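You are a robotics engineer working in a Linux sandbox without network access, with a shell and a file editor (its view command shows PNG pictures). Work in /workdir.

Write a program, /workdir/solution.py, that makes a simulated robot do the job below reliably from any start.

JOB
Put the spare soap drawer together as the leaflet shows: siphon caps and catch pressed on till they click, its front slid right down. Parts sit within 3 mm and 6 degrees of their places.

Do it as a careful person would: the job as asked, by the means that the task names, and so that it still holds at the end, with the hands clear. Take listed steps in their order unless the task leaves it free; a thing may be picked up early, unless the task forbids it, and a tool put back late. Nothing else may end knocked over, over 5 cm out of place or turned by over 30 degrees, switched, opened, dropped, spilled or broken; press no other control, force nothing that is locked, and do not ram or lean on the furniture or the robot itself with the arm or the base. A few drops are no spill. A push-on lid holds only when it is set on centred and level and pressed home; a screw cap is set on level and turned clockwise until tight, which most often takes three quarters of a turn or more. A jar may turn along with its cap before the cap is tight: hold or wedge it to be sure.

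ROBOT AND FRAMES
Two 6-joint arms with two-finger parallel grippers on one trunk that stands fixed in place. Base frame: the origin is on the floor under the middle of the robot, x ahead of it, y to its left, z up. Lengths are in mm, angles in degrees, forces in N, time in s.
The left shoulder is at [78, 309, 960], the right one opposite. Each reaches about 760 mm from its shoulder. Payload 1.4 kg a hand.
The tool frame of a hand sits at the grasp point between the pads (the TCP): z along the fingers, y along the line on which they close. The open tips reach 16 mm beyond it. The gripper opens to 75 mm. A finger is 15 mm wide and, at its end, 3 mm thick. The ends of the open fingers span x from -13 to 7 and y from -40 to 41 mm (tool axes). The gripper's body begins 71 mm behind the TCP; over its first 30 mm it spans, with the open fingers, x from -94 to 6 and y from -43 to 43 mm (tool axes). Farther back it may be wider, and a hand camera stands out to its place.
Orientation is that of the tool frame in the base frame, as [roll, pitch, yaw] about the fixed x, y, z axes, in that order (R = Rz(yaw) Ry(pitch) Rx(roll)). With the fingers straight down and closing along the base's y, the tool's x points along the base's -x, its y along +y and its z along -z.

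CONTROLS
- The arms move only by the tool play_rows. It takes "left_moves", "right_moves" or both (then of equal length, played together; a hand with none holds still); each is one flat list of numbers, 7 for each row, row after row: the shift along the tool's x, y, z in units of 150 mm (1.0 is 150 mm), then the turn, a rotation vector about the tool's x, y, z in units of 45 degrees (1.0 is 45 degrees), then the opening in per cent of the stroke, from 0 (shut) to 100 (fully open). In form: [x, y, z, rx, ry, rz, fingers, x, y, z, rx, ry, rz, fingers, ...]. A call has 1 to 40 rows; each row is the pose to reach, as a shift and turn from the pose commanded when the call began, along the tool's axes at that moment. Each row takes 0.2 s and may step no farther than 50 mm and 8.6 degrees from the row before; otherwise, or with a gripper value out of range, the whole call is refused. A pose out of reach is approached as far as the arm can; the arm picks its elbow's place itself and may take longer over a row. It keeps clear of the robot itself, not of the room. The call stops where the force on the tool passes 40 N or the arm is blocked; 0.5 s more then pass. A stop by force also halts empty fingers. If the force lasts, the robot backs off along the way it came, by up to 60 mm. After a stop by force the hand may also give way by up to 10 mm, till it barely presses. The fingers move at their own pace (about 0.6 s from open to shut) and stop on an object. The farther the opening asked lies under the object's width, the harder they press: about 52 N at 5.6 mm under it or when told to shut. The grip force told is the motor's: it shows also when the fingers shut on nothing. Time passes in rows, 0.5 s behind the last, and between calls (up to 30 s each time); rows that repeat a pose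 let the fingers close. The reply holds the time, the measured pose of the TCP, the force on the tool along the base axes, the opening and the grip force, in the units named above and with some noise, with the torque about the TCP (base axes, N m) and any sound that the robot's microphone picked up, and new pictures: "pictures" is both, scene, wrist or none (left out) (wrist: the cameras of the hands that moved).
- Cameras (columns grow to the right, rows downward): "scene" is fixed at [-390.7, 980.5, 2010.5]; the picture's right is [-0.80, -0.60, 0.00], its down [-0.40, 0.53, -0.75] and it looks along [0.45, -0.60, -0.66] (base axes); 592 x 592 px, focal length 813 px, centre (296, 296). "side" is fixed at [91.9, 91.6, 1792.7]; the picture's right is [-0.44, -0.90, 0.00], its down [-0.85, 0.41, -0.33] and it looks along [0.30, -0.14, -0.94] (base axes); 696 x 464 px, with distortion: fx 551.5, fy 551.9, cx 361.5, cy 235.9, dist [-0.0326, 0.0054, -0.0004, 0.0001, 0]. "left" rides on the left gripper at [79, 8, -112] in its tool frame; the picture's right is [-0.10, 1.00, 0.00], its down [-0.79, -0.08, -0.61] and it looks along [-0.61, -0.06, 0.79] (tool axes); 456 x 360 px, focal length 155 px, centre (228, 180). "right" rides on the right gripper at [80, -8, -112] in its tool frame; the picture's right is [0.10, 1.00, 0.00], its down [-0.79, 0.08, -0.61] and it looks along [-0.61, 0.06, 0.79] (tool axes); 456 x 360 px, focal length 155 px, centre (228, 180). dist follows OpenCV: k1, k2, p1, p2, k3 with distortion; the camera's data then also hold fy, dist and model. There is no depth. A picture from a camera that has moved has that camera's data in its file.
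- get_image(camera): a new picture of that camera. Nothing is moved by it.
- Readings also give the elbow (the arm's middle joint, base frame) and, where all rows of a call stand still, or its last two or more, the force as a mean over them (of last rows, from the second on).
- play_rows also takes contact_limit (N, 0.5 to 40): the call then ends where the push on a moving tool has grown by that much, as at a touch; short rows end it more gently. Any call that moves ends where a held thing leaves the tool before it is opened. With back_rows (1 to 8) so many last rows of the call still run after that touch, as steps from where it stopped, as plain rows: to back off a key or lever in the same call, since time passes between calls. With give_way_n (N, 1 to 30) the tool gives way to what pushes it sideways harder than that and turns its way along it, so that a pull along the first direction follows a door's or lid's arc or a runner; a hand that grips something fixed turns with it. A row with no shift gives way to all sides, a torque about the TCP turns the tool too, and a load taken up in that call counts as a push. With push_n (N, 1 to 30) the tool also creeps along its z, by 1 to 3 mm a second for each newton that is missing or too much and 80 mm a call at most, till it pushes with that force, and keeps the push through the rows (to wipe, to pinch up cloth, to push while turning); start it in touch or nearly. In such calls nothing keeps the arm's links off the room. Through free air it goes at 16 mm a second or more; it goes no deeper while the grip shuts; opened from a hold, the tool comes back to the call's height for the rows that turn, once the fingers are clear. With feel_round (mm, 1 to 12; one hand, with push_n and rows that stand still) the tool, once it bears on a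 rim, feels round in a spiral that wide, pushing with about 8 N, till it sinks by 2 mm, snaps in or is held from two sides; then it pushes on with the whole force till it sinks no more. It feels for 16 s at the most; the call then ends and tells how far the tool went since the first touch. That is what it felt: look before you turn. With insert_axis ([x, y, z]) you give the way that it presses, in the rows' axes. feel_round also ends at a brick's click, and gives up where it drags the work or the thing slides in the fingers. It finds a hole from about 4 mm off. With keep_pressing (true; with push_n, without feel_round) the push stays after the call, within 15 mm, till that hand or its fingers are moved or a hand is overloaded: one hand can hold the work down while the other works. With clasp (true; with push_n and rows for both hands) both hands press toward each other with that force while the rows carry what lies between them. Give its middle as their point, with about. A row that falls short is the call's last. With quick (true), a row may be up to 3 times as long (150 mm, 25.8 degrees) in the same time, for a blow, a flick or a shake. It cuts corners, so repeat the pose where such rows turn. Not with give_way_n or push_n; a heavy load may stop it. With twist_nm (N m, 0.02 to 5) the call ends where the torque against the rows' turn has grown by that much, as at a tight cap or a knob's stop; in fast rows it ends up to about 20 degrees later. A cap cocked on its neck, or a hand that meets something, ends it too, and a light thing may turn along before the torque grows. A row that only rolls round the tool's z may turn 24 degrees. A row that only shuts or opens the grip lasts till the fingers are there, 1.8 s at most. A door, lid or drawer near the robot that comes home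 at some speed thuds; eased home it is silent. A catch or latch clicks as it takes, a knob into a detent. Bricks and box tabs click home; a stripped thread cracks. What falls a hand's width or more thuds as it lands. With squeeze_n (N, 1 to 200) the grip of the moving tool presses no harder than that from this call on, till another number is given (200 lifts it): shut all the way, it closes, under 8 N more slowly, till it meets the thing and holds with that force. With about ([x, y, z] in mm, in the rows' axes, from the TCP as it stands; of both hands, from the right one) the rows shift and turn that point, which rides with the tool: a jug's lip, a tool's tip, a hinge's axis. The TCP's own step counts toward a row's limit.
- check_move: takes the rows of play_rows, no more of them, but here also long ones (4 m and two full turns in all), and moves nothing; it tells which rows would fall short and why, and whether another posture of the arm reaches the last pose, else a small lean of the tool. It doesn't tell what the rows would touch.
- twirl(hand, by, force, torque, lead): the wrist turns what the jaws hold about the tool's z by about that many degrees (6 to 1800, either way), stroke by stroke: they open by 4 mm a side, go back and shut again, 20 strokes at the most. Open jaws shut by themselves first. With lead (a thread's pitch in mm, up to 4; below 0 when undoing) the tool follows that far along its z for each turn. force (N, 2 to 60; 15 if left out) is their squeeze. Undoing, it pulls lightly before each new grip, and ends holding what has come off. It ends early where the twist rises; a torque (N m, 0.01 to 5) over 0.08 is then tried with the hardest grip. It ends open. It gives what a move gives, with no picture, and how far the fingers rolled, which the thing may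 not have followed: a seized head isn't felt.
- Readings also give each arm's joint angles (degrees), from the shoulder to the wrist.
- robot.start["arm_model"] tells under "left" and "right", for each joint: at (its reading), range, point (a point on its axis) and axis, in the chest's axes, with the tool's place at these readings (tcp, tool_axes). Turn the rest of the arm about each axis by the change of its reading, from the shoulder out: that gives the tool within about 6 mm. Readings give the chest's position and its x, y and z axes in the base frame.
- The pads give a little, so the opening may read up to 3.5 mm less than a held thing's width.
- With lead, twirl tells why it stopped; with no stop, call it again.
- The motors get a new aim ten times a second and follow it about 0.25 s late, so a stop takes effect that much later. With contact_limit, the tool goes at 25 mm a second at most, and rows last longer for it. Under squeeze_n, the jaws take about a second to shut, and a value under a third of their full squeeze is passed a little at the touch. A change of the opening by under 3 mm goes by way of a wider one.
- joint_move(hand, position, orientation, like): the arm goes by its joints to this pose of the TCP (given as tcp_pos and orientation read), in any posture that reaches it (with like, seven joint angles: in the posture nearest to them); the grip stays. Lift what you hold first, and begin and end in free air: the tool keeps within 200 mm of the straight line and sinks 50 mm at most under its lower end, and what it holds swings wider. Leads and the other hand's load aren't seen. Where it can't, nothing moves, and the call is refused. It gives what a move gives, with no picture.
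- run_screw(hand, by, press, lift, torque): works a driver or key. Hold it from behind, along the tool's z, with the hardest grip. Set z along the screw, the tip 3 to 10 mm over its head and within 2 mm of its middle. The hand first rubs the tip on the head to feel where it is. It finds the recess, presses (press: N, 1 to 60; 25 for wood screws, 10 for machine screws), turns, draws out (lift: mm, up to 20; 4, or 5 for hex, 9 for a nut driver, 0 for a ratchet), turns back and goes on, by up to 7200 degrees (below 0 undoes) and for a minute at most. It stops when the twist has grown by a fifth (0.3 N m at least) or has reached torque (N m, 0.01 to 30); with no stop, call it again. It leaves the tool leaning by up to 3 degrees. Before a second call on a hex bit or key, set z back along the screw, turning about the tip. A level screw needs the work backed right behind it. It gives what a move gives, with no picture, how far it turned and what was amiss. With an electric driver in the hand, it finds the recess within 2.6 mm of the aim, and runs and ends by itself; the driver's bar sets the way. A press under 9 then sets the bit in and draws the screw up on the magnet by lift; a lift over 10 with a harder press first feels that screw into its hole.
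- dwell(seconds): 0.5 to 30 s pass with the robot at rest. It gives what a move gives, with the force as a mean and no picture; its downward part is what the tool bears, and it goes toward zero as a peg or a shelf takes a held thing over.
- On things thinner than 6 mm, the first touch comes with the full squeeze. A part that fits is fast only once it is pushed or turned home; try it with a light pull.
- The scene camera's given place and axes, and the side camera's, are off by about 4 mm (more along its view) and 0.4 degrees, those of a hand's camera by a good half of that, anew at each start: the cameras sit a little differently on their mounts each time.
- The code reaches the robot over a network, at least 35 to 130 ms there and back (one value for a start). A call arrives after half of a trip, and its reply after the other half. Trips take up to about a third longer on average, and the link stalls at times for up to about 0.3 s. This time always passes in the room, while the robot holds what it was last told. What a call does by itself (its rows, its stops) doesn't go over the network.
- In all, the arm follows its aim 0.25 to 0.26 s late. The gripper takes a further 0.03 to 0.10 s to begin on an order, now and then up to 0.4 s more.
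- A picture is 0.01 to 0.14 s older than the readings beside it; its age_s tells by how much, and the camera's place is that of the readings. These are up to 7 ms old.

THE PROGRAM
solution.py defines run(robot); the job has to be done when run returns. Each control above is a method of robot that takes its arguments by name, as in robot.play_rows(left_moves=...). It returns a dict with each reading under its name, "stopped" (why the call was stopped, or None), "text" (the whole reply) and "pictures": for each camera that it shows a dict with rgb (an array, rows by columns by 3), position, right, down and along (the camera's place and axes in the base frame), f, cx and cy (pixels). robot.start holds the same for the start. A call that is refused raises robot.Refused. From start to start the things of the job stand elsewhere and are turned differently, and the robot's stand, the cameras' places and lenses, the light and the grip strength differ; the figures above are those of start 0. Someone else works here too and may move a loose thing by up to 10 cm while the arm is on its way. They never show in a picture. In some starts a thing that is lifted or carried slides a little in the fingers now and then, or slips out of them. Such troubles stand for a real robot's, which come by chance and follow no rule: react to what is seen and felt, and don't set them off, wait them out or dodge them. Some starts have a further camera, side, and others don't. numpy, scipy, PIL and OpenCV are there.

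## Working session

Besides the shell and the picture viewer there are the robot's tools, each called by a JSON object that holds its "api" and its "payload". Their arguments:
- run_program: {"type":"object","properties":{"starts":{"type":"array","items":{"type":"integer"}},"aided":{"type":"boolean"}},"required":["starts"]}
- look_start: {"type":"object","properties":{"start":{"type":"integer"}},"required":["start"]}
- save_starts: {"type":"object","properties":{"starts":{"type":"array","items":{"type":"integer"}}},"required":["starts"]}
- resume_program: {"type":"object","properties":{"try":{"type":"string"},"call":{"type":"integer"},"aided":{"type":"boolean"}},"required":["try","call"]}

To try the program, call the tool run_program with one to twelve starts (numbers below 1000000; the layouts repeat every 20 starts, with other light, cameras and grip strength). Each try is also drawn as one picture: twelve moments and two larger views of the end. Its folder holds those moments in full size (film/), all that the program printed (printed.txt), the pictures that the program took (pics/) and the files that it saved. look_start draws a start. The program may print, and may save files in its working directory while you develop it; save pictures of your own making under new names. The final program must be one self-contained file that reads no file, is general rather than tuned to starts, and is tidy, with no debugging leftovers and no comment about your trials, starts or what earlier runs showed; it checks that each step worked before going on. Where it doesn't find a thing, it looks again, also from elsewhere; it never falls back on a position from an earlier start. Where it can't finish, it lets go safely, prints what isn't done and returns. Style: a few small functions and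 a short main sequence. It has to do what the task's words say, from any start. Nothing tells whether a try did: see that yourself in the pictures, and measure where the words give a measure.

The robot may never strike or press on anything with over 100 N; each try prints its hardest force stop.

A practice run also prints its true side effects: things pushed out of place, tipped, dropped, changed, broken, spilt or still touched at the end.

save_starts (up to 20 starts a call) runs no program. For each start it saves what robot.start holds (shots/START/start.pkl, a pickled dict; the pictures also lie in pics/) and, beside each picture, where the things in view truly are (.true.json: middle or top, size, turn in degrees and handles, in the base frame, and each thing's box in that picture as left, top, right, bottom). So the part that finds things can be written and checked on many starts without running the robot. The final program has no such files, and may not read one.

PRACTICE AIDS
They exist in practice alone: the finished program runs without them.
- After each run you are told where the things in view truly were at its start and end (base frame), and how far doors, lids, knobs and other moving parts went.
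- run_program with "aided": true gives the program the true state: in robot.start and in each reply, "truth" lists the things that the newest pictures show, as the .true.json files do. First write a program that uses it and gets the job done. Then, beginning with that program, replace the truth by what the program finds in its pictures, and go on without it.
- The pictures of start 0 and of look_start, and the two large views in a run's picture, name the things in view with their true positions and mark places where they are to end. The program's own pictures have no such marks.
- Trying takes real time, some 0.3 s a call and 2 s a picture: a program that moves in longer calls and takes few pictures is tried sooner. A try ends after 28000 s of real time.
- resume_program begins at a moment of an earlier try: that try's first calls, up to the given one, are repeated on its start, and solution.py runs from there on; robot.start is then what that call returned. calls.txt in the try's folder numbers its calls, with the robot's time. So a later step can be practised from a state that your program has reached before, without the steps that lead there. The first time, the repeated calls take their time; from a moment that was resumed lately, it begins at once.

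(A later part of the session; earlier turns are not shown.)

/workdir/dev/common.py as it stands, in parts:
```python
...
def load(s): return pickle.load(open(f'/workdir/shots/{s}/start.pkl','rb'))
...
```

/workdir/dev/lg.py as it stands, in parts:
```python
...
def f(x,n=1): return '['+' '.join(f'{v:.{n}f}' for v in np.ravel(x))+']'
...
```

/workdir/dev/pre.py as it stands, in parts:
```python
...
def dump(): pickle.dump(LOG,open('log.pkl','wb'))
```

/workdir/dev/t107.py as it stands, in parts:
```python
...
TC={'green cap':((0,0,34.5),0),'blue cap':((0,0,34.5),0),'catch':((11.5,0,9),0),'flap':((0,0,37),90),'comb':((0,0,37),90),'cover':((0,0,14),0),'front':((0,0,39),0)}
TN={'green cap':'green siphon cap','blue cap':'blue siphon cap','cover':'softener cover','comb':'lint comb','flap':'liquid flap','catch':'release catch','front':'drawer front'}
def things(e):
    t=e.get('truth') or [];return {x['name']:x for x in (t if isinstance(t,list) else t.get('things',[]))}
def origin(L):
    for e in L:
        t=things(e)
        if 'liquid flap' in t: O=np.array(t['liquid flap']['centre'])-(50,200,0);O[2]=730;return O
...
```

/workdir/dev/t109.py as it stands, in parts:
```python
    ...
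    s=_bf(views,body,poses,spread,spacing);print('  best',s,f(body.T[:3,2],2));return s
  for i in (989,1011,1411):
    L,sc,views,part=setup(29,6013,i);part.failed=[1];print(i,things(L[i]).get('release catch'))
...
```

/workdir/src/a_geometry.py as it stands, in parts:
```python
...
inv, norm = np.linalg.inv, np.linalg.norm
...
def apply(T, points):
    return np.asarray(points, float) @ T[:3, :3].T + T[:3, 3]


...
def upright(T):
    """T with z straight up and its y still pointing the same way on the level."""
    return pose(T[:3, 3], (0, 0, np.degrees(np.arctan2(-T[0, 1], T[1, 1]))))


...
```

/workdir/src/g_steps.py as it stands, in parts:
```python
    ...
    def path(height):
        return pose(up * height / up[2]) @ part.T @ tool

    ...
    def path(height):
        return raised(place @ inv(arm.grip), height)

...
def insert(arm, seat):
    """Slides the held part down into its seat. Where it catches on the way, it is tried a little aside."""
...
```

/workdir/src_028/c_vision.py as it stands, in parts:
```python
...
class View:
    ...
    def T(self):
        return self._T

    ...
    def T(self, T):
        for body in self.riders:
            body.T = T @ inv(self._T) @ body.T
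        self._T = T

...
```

```bash
cd /workdir/dev; sed -i 's/^  for i in (989,1011,1411):/  import h;h.best_fit=best_fit\n  for i in (989,1011,1411):/' t109.py; python t109.py | cut -c1-220
```

```text
989 {'name': 'release catch', 'centre': [435.0, 103.0, 739.0], 'size': [41.0, 18.0, 18.0], 'yaw': 85.0, 'tilt': 90, 'foot_top_z': [729.0, 748.0]}
    [472.3 51.2 786.4] [-0.00 -0.00 1.00] -> [468.3 59.1 781.8] [-0.00 0.03 1.00] [0.43] [-10.5] 0.05
    [433.7 99.5 730.3] [-0.01 0.03 1.00] -> [433.7 99.4 730.5] [-0.02 0.04 1.00] [0.45] [-8.0] 0.88
    [430.8 100.4 736.3] [0.05 0.06 1.00] -> [430.8 99.7 734.7] [0.03 0.08 1.00] [0.43] [-15.5] 0.87
    [440.3 94.9 735.8] [-0.50 0.41 0.76] -> [440.9 94.6 736.1] [-0.50 0.40 0.77] [0.52] [7.0] 0.83
    [435.3 97.1 730.1] [-0.07 0.10 0.99] -> [436.4 98.0 729.0] [-0.08 0.10 0.99] [0.50] [2.5] 0.84
    [436.3 95.7 724.0] [0.00 0.12 0.99] -> [436.1 96.6 726.6] [-0.00 0.12 0.99] [0.44] [-10.5] 0.88
    [434.3 94.1 730.7] [0.04 0.40 0.92] -> [434.8 93.1 729.2] [0.05 0.39 0.92] [0.42] [-16.0] 0.88
    [432.5 97.3 731.1] [-0.00 0.07 1.00] -> [433.9 98.5 730.9] [0.01 0.07 1.00] [0.61] [28.5] 0.84
    [433.7 100.9 737.4] [-0.03 0.05 1.00] -> [433.6 100.0 734.1] [-0.03 0.04 1.00] [0.47] [-5.0] 0.87
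  best 0.6239316239316239 [0.01 0.07 1.00]
    [434.2 98.5 730.6] [0.01 0.07 1.00] -> [434.8 98.3 729.3] [0.01 0.08 1.00] [0.62] [32.0] 0.83
  best 0.6234309623430963 [0.01 0.08 1.00]
    [437.2 120.6 729.0] [0.01 0.07 1.00] -> [437.5 122.1 728.2] [0.01 0.06 1.00] [0.47] [-4.5] 0.74
  best 0.4681818181818182 [0.01 0.06 1.00]
    [434.9 98.3 730.8] [0.00 0.00 1.00] -> [434.5 99.7 730.6] [0.00 0.00 1.00] [0.61] [30.5] 0.83
  best 0.6370967741935484 [0.00 0.00 1.00]
1011 {'name': 'release catch', 'centre': [435.0, 103.0, 739.0], 'size': [41.0, 18.0, 18.0], 'yaw': 85.0, 'tilt': 90, 'foot_top_z': [729.0, 748.0]}
    [472.3 51.3 786.4] [-0.00 -0.00 1.00] -> [467.2 59.1 782.0] [-0.01 0.02 1.00] [0.50] [3.0] 0.05
    [432.9 100.1 731.9] [0.00 0.02 1.00] -> [434.5 99.7 730.6] [-0.00 0.00 1.00] [0.54] [11.5] 0.87
    [435.2 97.1 725.7] [0.05 0.06 1.00] -> [435.2 97.8 727.4] [0.05 0.06 1.00] [0.49] [0.5] 0.90
    [433.3 98.4 731.4] [-0.09 -0.04 1.00] -> [435.8 99.9 729.6] [-0.08 -0.02 1.00] [0.61] [26.5] 0.82
    [432.1 98.4 732.7] [0.01 0.10 0.99] -> [433.0 98.8 732.5] [0.02 0.08 1.00] [0.45] [-11.0] 0.88
    [435.9 98.0 726.6] [-0.10 0.04 0.99] -> [436.2 99.1 728.7] [-0.10 0.04 0.99] [0.48] [-1.5] 0.89
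    [440.8 91.5 728.8] [-0.42 0.43 0.80] -> [441.1 92.1 729.0] [-0.42 0.43 0.80] [0.48] [-1.0] 0.87
    [436.5 96.7 740.5] [-0.46 0.40 0.79] -> [438.8 95.3 741.0] [-0.45 0.40 0.79] [0.39] [-24.5] 0.85
    [430.8 95.0 733.1] [0.16 0.31 0.94] -> [432.2 96.2 731.7] [0.16 0.31 0.94] [0.39] [-24.5] 0.89
    [437.2 94.6 719.7] [0.03 0.08 1.00] -> [437.7 95.8 720.6] [0.04 0.10 0.99] [0.40] [-18.0] 0.89
  best 0.6081081081081081 [-0.08 -0.02 1.00]
    [435.8 99.9 729.6] [-0.08 -0.02 1.00] -> [436.2 99.6 729.0] [-0.08 -0.01 1.00] [0.59] [23.5] 0.82
  best 0.5945945945945946 [-0.08 -0.01 1.00]
    [437.9 122.2 730.2] [-0.08 -0.02 1.00] -> [437.5 123.6 730.8] [-0.07 -0.00 1.00] [0.49] [-1.0] 0.71
  best 0.4765957446808511 [-0.07 -0.00 1.00]
    [436.2 99.6 730.8] [0.00 0.00 1.00] -> [434.5 100.0 730.7] [-0.00 -0.00 1.00] [0.56] [16.5] 0.83
  best 0.5691056910569106 [0.00 -0.00 1.00]
1411 {'name': 'release catch', 'centre': [442.0, 123.0, 739.0], 'size': [41.0, 18.0, 18.0], 'yaw': 64.0, 'tilt': 90, 'foot_top_z': [729.0, 748.0]}
    [468.2 61.2 786.4] [-0.00 -0.00 1.00] -> [471.1 59.7 788.3] [-0.01 0.02 1.00] [0.50] [3.0] 0.05
    [434.8 119.3 731.7] [0.01 -0.00 1.00] -> [436.2 119.2 730.1] [0.03 -0.02 1.00] [0.46] [-6.0] 0.96
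    [439.3 116.9 723.6] [0.00 0.02 1.00] -> [439.5 117.6 726.3] [0.00 0.02 1.00] [0.43] [-11.0] 0.98
    [436.7 117.8 735.5] [-0.20 0.08 0.98] -> [438.9 118.1 732.5] [-0.19 0.07 0.98] [0.51] [6.0] 0.87
    [435.8 118.1 729.0] [0.10 0.06 0.99] -> [436.5 117.8 728.5] [0.09 0.06 0.99] [0.51] [4.0] 0.97
    [435.1 118.3 730.9] [-0.03 0.03 1.00] -> [435.5 119.7 730.0] [-0.03 0.04 1.00] [0.48] [-1.0] 0.88
    [435.0 119.0 735.7] [-0.17 0.03 0.99] -> [437.5 120.5 733.3] [-0.15 0.01 0.99] [0.43] [-14.0] 0.91
    [435.0 116.4 726.6] [0.06 0.05 1.00] -> [436.9 117.8 727.7] [0.06 0.06 1.00] [0.44] [-10.0] 0.93
    [438.7 116.7 721.1] [-0.00 0.02 1.00] -> [439.5 117.7 724.7] [-0.00 0.03 1.00] [0.42] [-13.0] 0.93
    [434.5 110.0 729.4] [0.12 0.44 0.89] -> [436.2 112.2 729.4] [0.13 0.45 0.89] [0.43] [-9.5] 0.88
    [430.2 116.6 736.8] [0.20 0.28 0.94] -> [433.4 117.5 734.9] [0.19 0.30 0.94] [0.42] [-16.0] 0.91
  best 0.5021645021645021 [-0.19 0.07 0.98]
    [438.9 118.1 732.7] [-0.19 0.07 0.98] -> [439.7 117.9 730.0] [-0.19 0.06 0.98] [0.56] [16.0] 0.88
  best 0.5296803652968036 [-0.19 0.06 0.98]
    [455.0 133.5 734.8] [-0.19 0.07 0.98] -> [457.8 133.9 733.4] [-0.20 0.06 0.98] [0.50] [3.0] 0.83
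  best 0.49372384937238495 [-0.20 0.06 0.98]
    [439.7 117.9 730.8] [0.00 0.00 1.00] -> [436.7 119.6 730.7] [0.00 -0.00 1.00] [0.47] [-4.0] 0.94
  best 0.4956521739130435 [0.00 -0.00 1.00]
```

```bash
cd /workdir/dev; cat > t110.py <<'E'
from vw import *
from lg import f
from t107 import things,TN,TC,origin
rows=[]
for run in range(25,30):
    for d in sorted(glob.glob(f'/workdir/runs/{run:03d}_*')):
        s=int(d.split('start')[-1])
        try: L=log(run,s)
        except Exception: continue
        O=origin(L)
        if O is None: continue
        for i,e in enumerate(L):
            if e['kind']=='refit' and L[i-1]['kind']=='look' and 'moved' not in e and L[i+1]['kind']=='play':
                n=e['part'];t=things(e).get(TN[n]);a=L[i-1]
                if not t or e['shares'][0]<.5 or t['tilt']>30: continue
                B=e['poses'][0][1];T=e['pT'];err=apply(T,TC[n])-B[:3,3]-(np.array(t['centre'])-O)
                U=upright(a['T'])[:3,:3];head=U[:,0];head=head*np.sign(head@e['cam'][:3,2]);off=a['T'][:3,3]-B[:3,3]
                rows.append((head@off,run,s,i,n,off[:2],err@U,a['shares'],a['slack']))
rows.sort(key=lambda r:r[0])
X=np.array([r[0] for r in rows]);E=np.array([r[6] for r in rows])
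for lo,hi in((-400,-150),(-150,-50),(-50,50),(50,130),(130,200),(200,500)):
    m=(X>lo)&(X<=hi);print(lo,hi,m.sum(),'rms',np.sqrt((E[m]**2).mean(0)),'max',abs(E[m]).max(0) if m.any() else '')
for r in rows:
    if r[0]>130 or norm(r[6])>3.5: print('%.0f'%r[0],r[1:5],f(r[5],0),f(r[6]),f(r[7]),r[8])
E
python t110.py | cut -c1-200
```

```text
Traceback (most recent call last):
  File "/workdir/dev/t110.py", line 16, in <module>
    B=e['poses'][0][1];T=e['pT'];err=apply(T,TC[n])-B[:3,3]-(np.array(t['centre'])-O)
                                     ~~~~~^^^^^^^^^
  File "/workdir/src/a_geometry.py", line 40, in apply
    return np.asarray(points, float) @ T[:3, :3].T + T[:3, 3]
           ~~~~~~~~~~^^^^^^^^^^^^^^^
ValueError: setting an array element with a sequence. The requested array has an inhomogeneous shape after 1 dimensions. The detected shape was (2,) + inhomogeneous part.
```

```bash
cd /workdir/dev; sed -i 's/apply(T,TC\[n\])/apply(T,TC[n][0])/' t110.py; python t110.py | cut -c1-200
```

```text
-400 -150 40 rms [1.22 0.52 1.01] max [4.24 1.28 3.4 ]
-150 -50 27 rms [2.25 1.48 1.18] max [9.77 6.52 3.65]
-50 50 154 rms [0.51 0.43 0.85] max [2.36 3.42 4.96]
50 130 30 rms [1.66 6.14 2.33] max [ 7.66 32.9  12.01]
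130 200 40 rms [5.89 2.84 1.32] max [35.9  13.37  4.78]
200 500 22 rms [0.92 1.25 1.01] max [2.44 4.42 2.37]
-413 (28, 5015, 643, 'front') [49 -431] [-3.6 -0.4 1.3] [0.9 0.0] 1
-252 (29, 6000, 711, 'front') [-137 -246] [-3.2 0.8 1.3] [0.9 0.8] 1
-237 (28, 5000, 741, 'front') [-128 -237] [-4.2 -0.4 0.4] [0.9 0.6] 1
-202 (27, 3008, 479, 'catch') [-68 -203] [-3.8 -0.5 3.4] [0.9 0.8] 1
-118 (25, 14, 198, 'green cap') [25 176] [4.7 -3.4 -3.6] [0.6 0.5] 6
-62 (28, 5011, 1063, 'catch') [44 -365] [-9.8 6.5 -3.6] [0.8 0.0] 1
-48 (26, 9, 30, 'green cap') [1 -202] [-1.3 -0.3 5.0] [0.9 0.8] 1
-5 (27, 3016, 608, 'front') [-12 -299] [-0.6 3.4 1.1] [0.9 0.6] 1
54 (25, 14, 256, 'green cap') [21 155] [2.7 -32.9 12.0] [0.5 0.6] 6
123 (26, 15, 203, 'green cap') [100 -423] [7.7 6.3 2.0] [0.6 0.0] 6
133 (27, 3002, 320, 'cover') [-133 156] [-0.0 -0.3 0.3] [0.9 0.7] 1
133 (29, 6002, 207, 'cover') [-133 157] [-0.1 -0.3 0.1] [0.9 0.7] 1
135 (28, 5016, 276, 'cover') [33 421] [2.1 -0.4 -2.1] [0.8 0.0] 1
148 (28, 5005, 146, 'blue cap') [53 -218] [0.7 0.2 0.7] [0.9 1.0] 1
150 (28, 5016, 140, 'blue cap') [71 -196] [-1.7 3.3 0.8] [0.9 0.9] 1
150 (29, 6015, 32, 'green cap') [22 -183] [1.2 -0.1 0.5] [1.0 0.9] 1
152 (28, 5019, 743, 'catch') [-31 -174] [-0.7 0.0 1.8] [0.9 0.8] 1
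153 (25, 14, 679, 'green cap') [28 151] [-35.9 -11.1 -4.8] [0.6 0.8] 1
154 (27, 3016, 259, 'cover') [99 367] [1.3 -0.3 -0.6] [0.9 0.0] 1
160 (25, 14, 227, 'green cap') [27 170] [4.9 -13.4 -2.4] [0.8 0.7] 3
160 (29, 6013, 647, 'catch') [-143 216] [1.4 1.5 2.4] [0.8 0.7] 3
162 (26, 15, 32, 'green cap') [24 -180] [1.5 0.0 0.6] [0.9 0.8] 1
166 (27, 3003, 540, 'catch') [-62 -174] [1.5 0.1 0.3] [0.8 0.9] 1
166 (28, 5012, 508, 'catch') [-31 -211] [1.2 -0.1 0.5] [0.9 0.8] 1
171 (28, 5023, 30, 'green cap') [3 -196] [0.5 0.1 0.6] [0.9 0.9] 1
171 (29, 6013, 683, 'catch') [-139 215] [2.3 0.8 0.7] [0.9 0.5] 1
172 (29, 6019, 453, 'catch') [-27 -189] [0.9 -0.6 0.3] [0.9 0.9] 1
173 (29, 6007, 32, 'green cap') [6 -197] [0.4 0.6 0.7] [0.9 0.9] 1
173 (28, 5019, 482, 'catch') [-26 -190] [1.2 0.4 0.4] [0.9 0.9] 1
173 (28, 5039, 493, 'catch') [-26 -189] [1.2 0.4 0.3] [0.9 0.9] 1
174 (27, 3003, 32, 'green cap') [5 -197] [0.8 0.3 0.7] [0.9 0.9] 1
180 (28, 5023, 192, 'cover') [-106 310] [0.7 0.7 -0.0] [0.9 0.5] 1
181 (27, 3003, 204, 'cover') [-105 310] [0.6 0.6 0.2] [0.9 0.6] 1
182 (28, 5016, 561, 'catch') [-64 -187] [1.7 -1.1 2.5] [0.5 0.9] 1
186 (28, 5000, 138, 'blue cap') [49 -212] [1.0 0.2 0.5] [0.9 1.0] 1
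190 (29, 6005, 522, 'catch') [-67 -192] [1.6 -0.1 0.7] [0.9 0.8] 1
190 (27, 3021, 517, 'catch') [-37 -222] [1.3 -0.3 0.4] [0.9 0.8] 1
190 (29, 6007, 542, 'catch') [-65 -191] [1.7 -0.4 0.7] [0.9 0.9] 1
191 (27, 3007, 551, 'catch') [-69 -192] [1.7 0.3 0.6] [1.0 0.9] 1
191 (28, 5006, 477, 'catch') [-68 -192] [2.6 -0.2 1.0] [0.9 0.9] 1
191 (29, 6016, 545, 'catch') [-68 -193] [1.7 0.9 0.5] [0.8 0.9] 1
192 (27, 3016, 550, 'catch') [-70 -193] [1.9 0.6 0.5] [0.7 0.9] 1
192 (27, 3007, 601, 'catch') [-67 -192] [1.4 0.3 0.5] [0.9 0.9] 1
192 (29, 6017, 482, 'catch') [-68 -192] [2.6 0.2 0.8] [0.9 0.9] 1
192 (27, 3017, 461, 'catch') [-68 -192] [1.1 0.2 0.8] [0.9 0.9] 1
192 (28, 5014, 646, 'catch') [-67 -193] [1.0 -0.2 0.9] [0.8 0.9] 1
192 (28, 5015, 507, 'catch') [-68 -193] [0.4 0.1 0.7] [0.8 0.9] 1
192 (28, 5005, 570, 'catch') [-68 -193] [2.3 -0.1 0.8] [0.9 0.9] 1
193 (27, 3007, 32, 'green cap') [3 -196] [0.4 0.7 1.4] [0.9 0.9] 1
198 (29, 6015, 434, 'catch') [-66 -199] [0.4 0.4 2.6] [0.7 0.8] 1
201 (28, 5000, 692, 'front') [-8 -301] [-0.3 -0.7 1.4] [0.9 0.9] 1
202 (27, 3020, 687, 'front') [-7 -302] [-0.4 0.0 1.3] [0.9 0.9] 1
203 (29, 6000, 664, 'front') [-6 -300] [-0.2 -1.0 1.5] [0.9 0.8] 1
227 (28, 5000, 232, 'cover') [-46 263] [-0.1 -0.2 -0.4] [0.9 0.7] 1
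238 (25, 10, 140, 'green cap') [-139 356] [1.1 0.3 0.2] [0.8 0.0] 1
238 (27, 3033, 255, 'cover') [-146 234] [0.2 0.9 0.5] [0.9 0.0] 1
245 (27, 3021, 196, 'cover') [-125 310] [0.3 0.5 -0.9] [0.9 0.0] 1
250 (29, 6007, 609, 'front') [-0 -300] [-0.2 0.2 0.9] [0.9 0.8] 1
251 (27, 3007, 714, 'front') [1 -300] [0.2 0.6 0.9] [0.9 0.9] 1
257 (26, 18, 187, 'green cap') [112 -344] [1.5 0.6 -0.6] [0.9 0.0] 1
274 (27, 3030, 250, 'cover') [-148 277] [-1.1 0.3 0.3] [0.9 0.0] 1
280 (28, 5014, 209, 'cover') [92 364] [0.3 0.3 0.2] [0.7 0.0] 1
309 (29, 6016, 667, 'front') [76 -431] [-0.5 0.8 0.3] [1.0 0.0] 1
327 (28, 5015, 567, 'front') [83 -336] [1.6 1.6 0.6] [0.9 0.0] 1
339 (27, 3009, 202, 'cover') [-30 339] [0.6 0.3 -0.5] [0.9 0.0] 1
351 (27, 3021, 248, 'cover') [-78 -428] [-0.1 -0.5 -1.1] [0.9 0.0] 1
388 (29, 6015, 544, 'front') [114 -424] [1.2 0.2 1.2] [0.9 0.0] 1
389 (28, 5011, 1180, 'front') [-29 -411] [0.3 1.0 1.8] [0.9 0.0] 1
393 (28, 5019, 796, 'catch') [-80 -409] [1.2 0.2 -0.3] [0.8 0.0] 1
407 (27, 3002, 688, 'front') [-68 -412] [-0.5 2.2 2.4] [0.7 0.0] 1
427 (29, 6011, 631, 'front') [52 -427] [-0.9 1.2 0.8] [0.9 0.0] 1
442 (28, 5005, 303, 'cover') [-109 430] [2.4 4.4 0.6] [0.0 0.0] 6
```

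```bash
cd /workdir/dev; cat > t111.py <<'E'
from vw import *
from lg import f
from t107 import things,TN,TC,origin
import collections
out=[]
for run in range(25,30):
    for d in sorted(glob.glob(f'/workdir/runs/{run:03d}_*')):
        s=int(d.split('start')[-1])
        try: L=log(run,s)
        except Exception: continue
        O=origin(L)
        if O is None: continue
        for i,e in enumerate(L):
            if e['kind'] in('refit','find') and e['part']=='catch' and e['pT'] is not None:
                t=things(e).get(TN['catch'])
                if not t or t['tilt']>3: continue
                kind='find' if e['kind']=='find' else 'grip' if L[i-1]['kind']=='grip' else 'sharpen' if 'moved' in e else 'seat' if L[i+1]['kind']=='seated' else 'confirm'
                B=e['poses'][0][1];T=e['pT'];err=apply(T,TC['catch'][0])-B[:3,3]-(np.array(t['centre'])-O)
                c=T[:3,0]@e['cam'][:3,2]/norm(e['cam'][:2,2])
                out.append((kind,'away' if c>.6 else 'toward' if c<-.6 else 'side',err@upright(T)[:3,:3],run,s,i))
pickle.dump(out,open('catchviews.pkl','wb'))
G=collections.defaultdict(list)
for o in out: G[o[:2]].append(o[2])
for k in sorted(G): print(k,len(G[k]),np.median(G[k],0),np.std(G[k],0))
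E
python t111.py; python - <<'E'
import sys;sys.path.insert(0,'/workdir/dev')
import pickle
o=pickle.load(open('/workdir/dev/catchviews.pkl','rb'))
for k in (('confirm','away'),('confirm','toward'),('grip','away'),('grip','toward'),('seat','away'),('seat','toward')): print(k,[x[3:] for x in o if x[:2]==k and x[3]==29][:6])
E
```

```text
('confirm', 'away') 25 [1.43 0.06 0.72] [14.59  6.75  0.85]
('confirm', 'side') 1 [0.75 0.29 0.6 ] [0. 0. 0.]
('confirm', 'toward') 21 [-0.44  0.1   0.42] [1.1  0.36 0.69]
('find', 'away') 3 [-0.19 -0.41  0.57] [0.16 0.28 0.35]
('find', 'side') 17 [-0.37 -0.03  0.39] [1.38 1.57 0.88]
('find', 'toward') 31 [0.36 0.21 0.42] [0.59 0.36 0.59]
('grip', 'away') 45 [ 1.66  0.12 -0.23] [0.99 0.51 1.21]
('grip', 'side') 2 [ 0.2   0.73 -0.21] [0.17 0.01 0.02]
('grip', 'toward') 35 [-1.17  0.49 -0.98] [1.25 0.48 1.34]
('seat', 'away') 16 [ 0.2  -0.12  0.9 ] [0.54 0.39 0.23]
('seat', 'side') 1 [0.99 0.62 0.34] [0. 0. 0.]
('seat', 'toward') 15 [-0.07  0.75  0.78] [0.5  0.47 0.17]
('sharpen', 'away') 23 [ 1.56 -0.39  1.08] [0.95 0.81 0.78]
('sharpen', 'side') 1 [0.09 1.19 0.55] [0. 0. 0.]
('sharpen', 'toward') 21 [-0.23  0.38  0.51] [1.28 0.7  0.7 ]
('confirm', 'away') [(29, 6000, 568), (29, 6000, 590), (29, 6005, 522), (29, 6007, 542), (29, 6013, 589), (29, 6013, 647)]
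('confirm', 'toward') [(29, 6000, 513), (29, 6004, 461), (29, 6010, 499), (29, 6011, 456), (29, 6011, 509), (29, 6019, 453)]
('grip', 'away') [(29, 6000, 619), (29, 6000, 634), (29, 6005, 552), (29, 6005, 563), (29, 6005, 587), (29, 6005, 608)]
('grip', 'toward') [(29, 6000, 543), (29, 6004, 484), (29, 6004, 495), (29, 6010, 522), (29, 6010, 532), (29, 6011, 485)]
('seat', 'away') [(29, 6005, 628), (29, 6007, 601), (29, 6015, 488), (29, 6016, 606), (29, 6017, 535)]
('seat', 'toward') [(29, 6004, 514), (29, 6010, 551), (29, 6011, 572), (29, 6019, 512)]
```

```bash
cd /workdir/dev; python vw.py 29 8 50 4 6005:563,563r 6007:581,581r 6004:495,495r 6010:532,532r 6017:522,522r 6019:492,492r 2>&1 | tail -3
```

```text
(no output)
```

View /workdir/v/a.png

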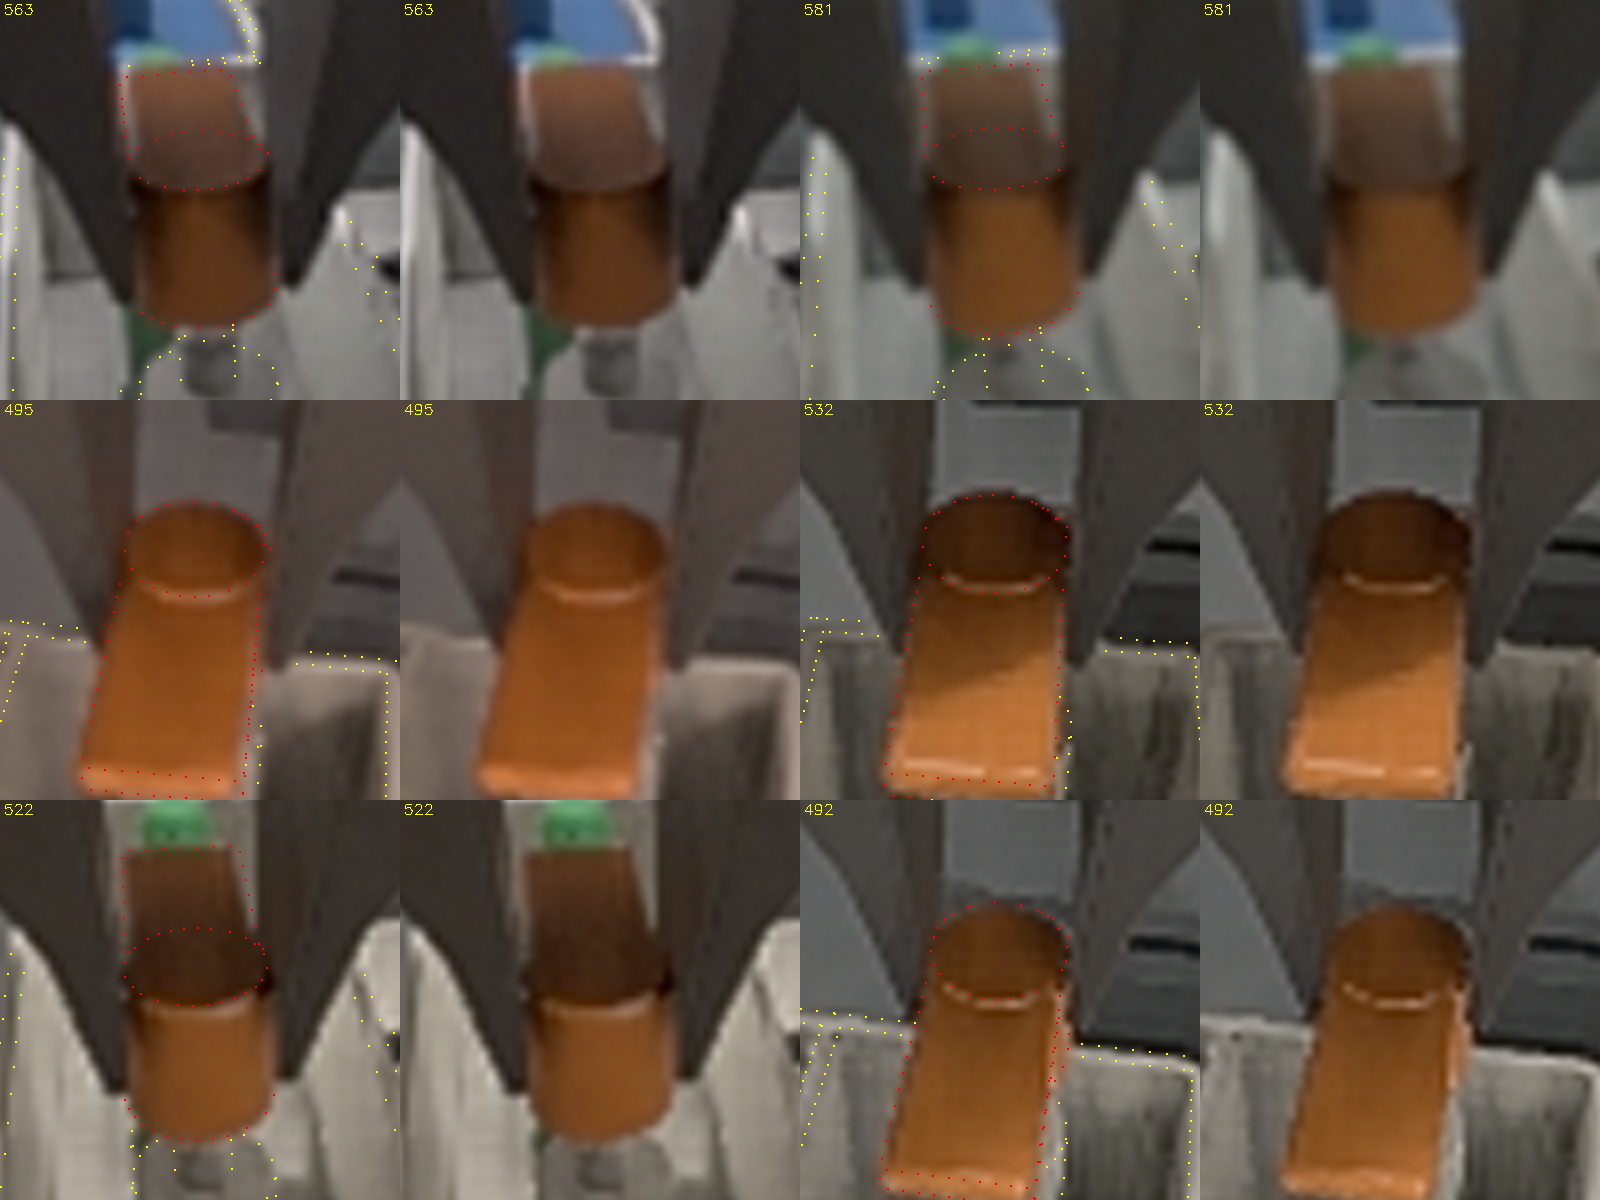

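```bash
cd /workdir/dev; cat > t112.py <<'E'
from vw import *
from lg import f
from t107 import things,TN,TC,origin
import collections
G=collections.defaultdict(list)
for run in range(27,30):
    for d in sorted(glob.glob(f'/workdir/runs/{run:03d}_*')):
        s=int(d.split('start')[-1])
        L=log(run,s);O=origin(L)
        for i,e in enumerate(L):
            if e['kind']=='refit' and e['pT'] is not None:
                n=e['part'];t=things(e).get(TN[n])
                if not t or t['tilt']>3: continue
                kind='grip' if L[i-1]['kind']=='grip' else 'sharpen' if 'moved' in e else 'seat' if L[i+1]['kind']=='seated' else 'confirm'
                B=e['poses'][0][1];T=e['pT'];err=apply(T,TC[n][0])-B[:3,3]-(np.array(t['centre'])-O)
                h=e['cam'][:3,2]*(1,1,0);h/=norm(h);U=np.c_[h,np.cross((0,0,1),h),(0,0,1)]
                if kind=='grip' and norm((T[:3,3]-B[:3,3])[:2]/(80,150))>1.3: continue
                G[n[-5:],kind,L[i-1].get('side') or L[i-2].get('side')].append(err@U)
                dr=things(e).get('spare soap drawer')
                if dr and kind=='grip': G[n[-5:],'drawer','both'].append((apply(e['poses'][1][1],(0,8.3,0))-B[:3,3]-(np.array(dr['centre'])-O))*(1,1,0)@U)
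for k in sorted(G,key=str): print(k,len(G[k]),np.median(G[k],0),1.48*np.median(abs(G[k]-np.median(G[k],0)),0))
E
python t112.py
```

```text
('catch', 'confirm', 'left') 24 [1.44 0.11 0.68] [0.93 0.43 0.31]
('catch', 'confirm', 'right') 23 [ 0.43 -0.18  0.43] [0.98 0.34 0.17]
('catch', 'drawer', 'both') 74 [-0.23 -0.01  0.  ] [0.31 0.42 0.  ]
('catch', 'grip', 'left') 45 [ 1.61  0.3  -0.23] [0.79 0.58 0.66]
('catch', 'grip', 'right') 29 [ 1.31 -0.54 -1.09] [0.66 0.41 0.69]
('catch', 'seat', 'left') 17 [ 0.25 -0.12  0.88] [0.6  0.36 0.34]
('catch', 'seat', 'right') 15 [-0.02 -0.75  0.78] [0.66 0.65 0.24]
('catch', 'sharpen', 'left') 22 [ 1.64 -0.15  1.04] [0.9  0.46 0.74]
('catch', 'sharpen', 'right') 23 [ 0.27 -0.44  0.52] [1.15 0.58 0.34]
('comb', 'confirm', 'left') 36 [ 0.21 -0.01  0.03] [0.13 0.09 0.04]
('comb', 'drawer', 'both') 74 [ 0.67 -0.46  0.  ] [0.42 0.45 0.  ]
('comb', 'grip', 'left') 74 [0.65 0.02 0.33] [0.74 0.36 0.57]
('comb', 'seat', 'left') 36 [ 0.16 -0.39  0.24] [0.73 0.66 0.05]
('comb', 'sharpen', 'left') 36 [0.16 0.37 0.05] [0.15 0.37 0.15]
('cover', 'confirm', 'left') 14 [ 0.94 -0.24 -0.87] [0.61 0.65 0.65]
('cover', 'confirm', 'right') 9 [-0.4   0.52  0.48] [0.9  0.48 0.2 ]
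('cover', 'drawer', 'both') 87 [0.21 0.39 0.  ] [0.51 0.35 0.  ]
('cover', 'grip', 'left') 65 [-0.08  0.79 -0.75] [0.86 0.45 0.75]
('cover', 'grip', 'right') 22 [-0.18  0.02 -0.65] [0.75 0.67 0.5 ]
('cover', 'seat', 'left') 24 [-0.71  0.31 -0.08] [1.05 0.47 0.51]
('cover', 'seat', 'right') 11 [-0.46  0.06 -0.04] [0.84 0.72 0.5 ]
('cover', 'sharpen', 'left') 13 [ 0.42 -0.12 -0.94] [1.15 0.89 0.87]
('cover', 'sharpen', 'right') 9 [-1.08  0.33  0.77] [0.96 1.26 0.29]
('e cap', 'confirm', 'right') 39 [ 0.34 -0.28  0.55] [0.42 0.39 0.12]
('e cap', 'drawer', 'both') 72 [-0.18 -0.44  0.  ] [0.37 0.39 0.  ]
('e cap', 'grip', 'right') 72 [ 1.02 -0.35 -0.68] [0.63 0.49 0.67]
('e cap', 'seat', 'right') 36 [-0.04  0.08 -0.38] [0.25 0.42 0.1 ]
('e cap', 'sharpen', 'right') 36 [ 0.3  -0.33  0.77] [0.44 0.63 0.34]
('flap', 'confirm', 'left') 33 [ 0.08 -0.08  0.04] [0.16 0.06 0.03]
('flap', 'confirm', 'right') 3 [ 0.08 -0.1   0.04] [0.14 0.01 0.02]
('flap', 'drawer', 'both') 72 [ 0.11 -0.49  0.  ] [0.69 0.44 0.  ]
('flap', 'grip', 'left') 66 [ 0.72 -0.12 -0.01] [0.66 0.36 0.49]
('flap', 'grip', 'right') 6 [ 0.91 -0.68 -0.74] [0.63 0.15 0.58]
('flap', 'seat', 'left') 33 [-0.21 -0.2   0.3 ] [0.57 0.72 0.06]
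('flap', 'seat', 'right') 3 [-1.65 -0.06  0.35] [0.57 0.2  0.07]
('flap', 'sharpen', 'left') 33 [ 0.16 -0.03  0.15] [0.25 0.57 0.11]
('flap', 'sharpen', 'right') 3 [-0.1  -0.22  0.15] [0.29 0.39 0.06]
('front', 'confirm', 'right') 47 [-0.16  0.05  1.15] [0.38 0.49 0.48]
('front', 'drawer', 'both') 84 [0.42 0.03 0.  ] [0.32 0.45 0.  ]
('front', 'grip', 'right') 84 [0.11 0.22 1.05] [0.46 0.43 0.71]
('front', 'seat', 'right') 34 [-0.27  0.07  0.71] [0.42 0.76 0.47]
('front', 'sharpen', 'right') 45 [-0.62 -0.14  1.34] [0.49 0.88 0.57]
('n cap', 'confirm', 'left') 7 [0.8  0.17 0.65] [0.55 0.42 0.09]
('n cap', 'confirm', 'right') 30 [ 0.5  -0.15  0.68] [0.34 0.35 0.15]
('n cap', 'drawer', 'both') 70 [-0.14 -0.47  0.  ] [0.54 0.28 0.  ]
('n cap', 'grip', 'left') 12 [ 1.37 -0.2  -0.29] [0.47 0.52 0.46]
('n cap', 'grip', 'right') 58 [ 1.28 -0.45 -0.63] [0.67 0.49 0.66]
('n cap', 'seat', 'left') 6 [ 0.07 -0.33 -0.3 ] [0.3  0.14 0.1 ]
('n cap', 'seat', 'right') 30 [ 0.18  0.07 -0.39] [0.39 0.32 0.12]
('n cap', 'sharpen', 'left') 6 [0.78 0.31 0.76] [0.54 0.96 0.13]
('n cap', 'sharpen', 'right') 30 [ 0.55 -0.11  0.87] [0.48 0.72 0.47]
```

```bash
cd /workdir/dev; cat > t113.py <<'E'
from vw import *
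from lg import f
import collections,re
n=0
for run in range(14,30):
    for d in sorted(glob.glob(f'/workdir/runs/{run:03d}_*')):
        s=int(d.split('start')[-1])
        try: L=log(run,s)
        except Exception: continue
        n+=1;name=None;seq=[]
        for i,e in enumerate(L):
            if e['kind']=='plan': name=e['name'];last=e.get('last');seq=[];pk=None
            if e['kind']=='shut': pk=i
            if e['kind']=='stop': seq.append(round(e['left']))
            if e['kind']=='seated' and len(seq)==2 and name in('catch','green cap','blue cap'): print('   two',run,s,name,seq)
            if e['kind']=='trouble' and not re.search('not where|does not go',e['why']):
                nf=next((x for x in L[i:] if x['kind']=='find'),None)
                print(run,s,i,name,last,'calls after shut',pk and i-pk,f(e['T'][:3,3],0),e['why'][:60],'| then',nf and nf['pT'] is not None and f(nf['pT'][2,:3],2))
print(n)
E
python t113.py | cut -c1-200
```

```text
14 43 222 cover False calls after shut 5 [354 474 782] stopped in row 7 (left hand): the held thing left the tool;  | then [-0.00 0.01 1.00]
15 1002 205 cover True calls after shut None [259 71 772] stopped in row 4 (right hand): the force on the tool passed  | then [0.09 -0.99 0.05]
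15 1004 141 green cap True calls after shut 83 [372 -22 797] stopped in row 2 (right hand): the force on the tool passed  | then False
15 1007 201 cover False calls after shut None [452 421 778] stopped in row 4 (left hand): the arm was blocked (hand on s | then [0.01 0.26 0.97]
15 1007 238 cover False calls after shut None [456 421 776] stopped in row 4 (left hand): the arm was blocked (hand on s | then [-0.00 -0.00 1.00]
15 1007 461 comb True calls after shut 1 [437 355 802] the fingers missed it | then False
15 1009 506 catch True calls after shut 69 [425 93 843] it did not stay in its place | then False
15 1012 218 cover True calls after shut 4 [359 295 860] stopped in row 4 (left hand): the held thing left the tool;  | then [0.09 -0.06 0.99]
15 1012 509 flap True calls after shut 55 [354 -56 833] it did not stay in its place | then [0.00 -0.00 1.00]
15 1012 549 flap True calls after shut None [350 -69 819] stopped in row 4 (right hand): the force on the tool passed  | then [-0.00 -0.00 1.00]
16 1004 477 catch True calls after shut None [305 -280 751] the hand is caught on something | then [0.00 -0.00 1.00]
16 1004 512 catch True calls after shut None [304 -281 751] the hand is caught on something | then [0.00 -0.00 1.00]
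16 1004 552 catch True calls after shut None [305 -281 750] the hand is caught on something | then [0.00 -0.00 1.00]
17 1000 141 blue cap True calls after shut None [533 -288 795] the hand is caught on something | then [0.00 -0.00 1.00]
17 1000 214 blue cap True calls after shut 29 [522 -100 840] the hand is caught on something | then [-0.20 -0.98 0.04]
17 1010 386 cover True calls after shut 146 [472 -194 833] the hand is caught on something | then [0.05 0.04 1.00]
17 1010 455 cover True calls after shut 1 [476 -183 805] the fingers missed it | then [-0.08 -0.01 1.00]
17 1010 497 cover True calls after shut 1 [472 -192 802] the fingers missed it | then [0.05 0.14 0.99]
17 1010 548 cover True calls after shut 1 [475 -170 810] the fingers missed it | then [0.05 -0.03 1.00]
17 1010 591 cover True calls after shut 1 [473 -171 809] the fingers missed it | then [0.05 -0.03 1.00]
17 1010 638 cover True calls after shut 1 [468 -175 803] the fingers missed it | then [0.10 0.02 0.99]
17 1010 678 cover True calls after shut 1 [476 -181 808] the fingers missed it | then [-0.02 -0.01 1.00]
17 1010 722 cover True calls after shut 1 [476 -212 807] the fingers missed it | then [0.06 0.06 1.00]
17 1010 769 cover True calls after shut 1 [476 -183 806] the fingers missed it | then None
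   two 17 1018 catch [8, -2]
17 1019 592 catch True calls after shut 30 [424 47 821] the hand is caught on something | then [0.00 -0.00 1.00]
17 1019 668 catch True calls after shut 20 [422 45 815] the hand is caught on something | then [0.00 -0.00 1.00]
17 1033 83 green cap True calls after shut 28 [463 -16 832] the hand is caught on something | then [0.97 0.22 0.08]
19 2000 761 front True calls after shut 2 [341 -289 829] stopped in row 7 (right hand): the held thing left the tool; | then [-0.98 0.01 0.19]
19 2004 488 catch True calls after shut None [301 -282 752] the hand is caught on something | then [0.00 -0.00 1.00]
19 2010 526 flap True calls after shut 55 [400 -155 839] it is not seen in its place | then [-0.00 0.00 1.00]
   two 19 2012 blue cap [32, -1]
19 2012 551 front False calls after shut None [382 -319 819] a finger came down on something | then [0.00 -0.01 1.00]
   two 19 2013 blue cap [31, -2]
19 2013 693 front True calls after shut 4 [431 -331 910] stopped in row 3 (right hand): the held thing left the tool; | then [0.00 -0.01 1.00]
19 2019 479 catch True calls after shut None [357 -265 756] the hand is caught on something | then [0.00 0.00 1.00]
20 0 53 front False calls after shut 5 [501 -354 807] dev drop | then [1.00 0.07 0.01]
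20 1 55 front True calls after shut 5 [384 -404 813] dev drop | then [-0.98 0.01 -0.18]
20 1 80 front False calls after shut None [312 -446 761] a finger came down on something | then False
20 2 55 front False calls after shut 5 [373 -338 808] dev drop | then [-0.99 -0.02 0.15]
20 3 54 front True calls after shut 5 [368 -266 809] dev drop | then [-1.00 0.05 -0.08]
23 4 58 front True calls after shut 5 [332 -328 818] dev drop | then [0.91 -0.01 0.41]
23 4 108 front False calls after shut 1 [401 -339 781] the fingers missed it | then [0.91 -0.01 0.41]
23 4 158 front False calls after shut 1 [267 -336 782] the fingers missed it | then [0.91 -0.01 0.41]
23 4 207 front False calls after shut 1 [395 -334 779] the fingers missed it | then [0.91 -0.01 0.41]
23 4 261 front False calls after shut 1 [274 -331 779] the fingers missed it | then [0.91 -0.01 0.41]
23 4 313 front False calls after shut 1 [395 -342 779] the fingers missed it | then [0.01 0.03 1.00]
23 4 352 front False calls after shut None [327 -341 786] the hand is caught on something | then [0.91 -0.00 0.41]
23 4 402 front False calls after shut 1 [393 -337 778] the fingers missed it | then [-0.01 0.02 1.00]
23 4 439 front False calls after shut None [320 -340 787] the hand is caught on something | then None
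23 5 52 front True calls after shut 5 [429 -226 812] dev drop | then [0.91 -0.00 -0.41]
23 5 100 front False calls after shut 1 [495 -214 793] the fingers missed it | then [0.99 -0.00 0.17]
23 5 146 front False calls after shut 1 [377 -235 778] the fingers missed it | then [0.99 -0.00 0.17]
23 5 188 front False calls after shut 1 [506 -234 777] the fingers missed it | then [0.99 -0.00 0.16]
23 5 233 front False calls after shut 1 [503 -233 775] the fingers missed it | then [0.99 -0.00 0.16]
23 5 280 front False calls after shut 1 [371 -241 776] the fingers missed it | then [0.99 0.00 0.17]
23 5 327 front False calls after shut 1 [372 -241 777] the fingers missed it | then [0.99 -0.00 0.17]
23 5 379 front False calls after shut 1 [499 -234 776] the fingers missed it | then [0.99 -0.00 0.16]
23 5 426 front False calls after shut 1 [372 -239 776] the fingers missed it | then None
23 7 57 front True calls after shut 5 [419 -202 816] dev drop | then [-0.20 0.03 0.98]
23 7 136 front False calls after shut 1 [469 -258 771] the fingers missed it | then [-0.03 0.10 0.99]
23 7 203 front False calls after shut 1 [381 -168 779] the fingers missed it | then [0.06 0.10 0.99]
23 7 243 front True calls after shut 1 [412 -224 775] the fingers missed it | then [0.99 0.09 -0.14]
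23 7 291 front False calls after shut 1 [469 -259 770] the fingers missed it | then [0.98 -0.09 0.17]
23 7 340 front False calls after shut 1 [455 -269 768] the fingers missed it | then [0.99 0.09 -0.14]
23 7 391 front False calls after shut 1 [469 -259 771] the fingers missed it | then None
24 1 54 front True calls after shut 5 [382 -372 819] dev drop | then [-1.00 -0.01 0.01]
24 11 55 front False calls after shut 5 [336 -255 821] dev drop | then [-0.99 -0.00 0.16]
24 13 63 front True calls after shut 5 [431 -361 822] dev drop | then [-1.00 0.01 0.01]
24 13 227 front True calls after shut 4 [344 -414 909] stopped in row 1 (right hand): the held thing left the tool; | then [-1.00 -0.00 0.02]
24 13 321 front False calls after shut 3 [447 -334 852] stopped in row 3 (right hand): the held thing left the tool; | then [0.00 0.00 1.00]
24 2 60 front False calls after shut 5 [377 -369 813] dev drop | then [-1.00 -0.00 0.01]
24 6 56 front True calls after shut 5 [435 -263 820] dev drop | then [-1.00 0.00 -0.01]
24 8 61 front True calls after shut 5 [375 -312 819] dev drop | then [-1.00 0.01 0.01]
24 8 221 front True calls after shut 27 [380 -157 869] stopped in row 1 (right hand): the held thing left the tool; | then [0.03 0.00 1.00]
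24 8 315 front True calls after shut 1 [382 -441 794] the fingers missed it | then [-0.01 -0.01 1.00]
25 10 65 green cap True calls after shut 5 [402 -338 836] dev drop | then [0.54 0.84 0.05]
25 10 263 blue cap True calls after shut 5 [497 -336 832] dev drop | then [-0.83 0.55 0.06]
25 12 54 green cap True calls after shut 5 [386 -240 836] dev drop | then [-0.18 0.98 -0.10]
25 12 300 blue cap True calls after shut 5 [448 -240 835] dev drop | then [0.20 0.98 0.03]
25 14 54 green cap True calls after shut 5 [385 -177 845] dev drop | then [-0.19 -0.98 -0.10]
25 14 207 green cap True calls after shut None [405 194 801] a finger came down on something | then [-0.00 0.00 1.00]
25 14 236 green cap True calls after shut None [420 191 802] a finger came down on something | then [0.03 -0.06 1.00]
25 14 706 green cap True calls after shut 1 [417 167 797] the fingers missed it | then [0.00 -0.00 1.00]
25 9 60 green cap True calls after shut 5 [384 -226 844] dev drop | then [0.55 0.83 -0.11]
25 9 231 green cap True calls after shut 1 [391 147 793] the fingers missed it | then [-0.04 -0.21 0.98]
25 9 272 green cap True calls after shut 1 [409 159 784] the fingers missed it | then [-0.00 0.00 1.00]
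26 14 59 green cap True calls after shut 5 [383 -178 841] dev drop | then [-0.97 -0.20 -0.11]
26 15 62 green cap True calls after shut 5 [355 -109 825] dev drop | then False
26 16 62 green cap True calls after shut 5 [338 -176 847] dev drop | then [-0.19 -0.98 0.03]
26 17 55 green cap True calls after shut 5 [359 -186 838] dev drop | then [0.00 0.00 1.00]
26 18 53 green cap True calls after shut 5 [332 -326 845] dev drop | then [-0.50 0.86 -0.01]
26 9 58 green cap True calls after shut 5 [381 -229 845] dev drop | then [-0.53 0.84 -0.12]
27 3007 569 catch True calls after shut None [318 -115 757] the hand is caught on something | then False
27 3020 672 catch True calls after shut 38 [524 49 832] out of reach | then None
27 3021 612 front True calls after shut 4 [379 -370 902] stopped in row 1 (right hand): the held thing left the tool; | then [0.00 -0.00 1.00]
28 5004 502 catch True calls after shut None [304 -281 753] the hand is caught on something | then [0.00 -0.00 1.00]
   two 28 5014 catch [8, -1]
28 5015 579 front False calls after shut None [420 -265 804] a finger came down on something | then [-0.00 0.00 1.00]
   two 28 5016 catch [8, -1]
29 6000 652 catch True calls after shut 40 [524 50 833] out of reach | then None
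29 6004 278 cover True calls after shut 58 [372 -137 825] out of reach | then [0.00 0.05 1.00]
29 6007 229 cover False calls after shut 5 [394 475 780] stopped in row 7 (left hand): the held thing left the tool;  | then [0.00 0.00 1.00]
29 6013 247 cover False calls after shut 4 [504 277 854] stopped in row 3 (left hand): the held thing left the tool;  | then [-0.07 0.05 1.00]
29 6013 662 catch True calls after shut None [290 146 746] the hand is caught on something | then [0.00 0.00 1.00]
29 6013 1870 catch True calls after shut 1 [452 243 750] the fingers missed it | then None
104
```

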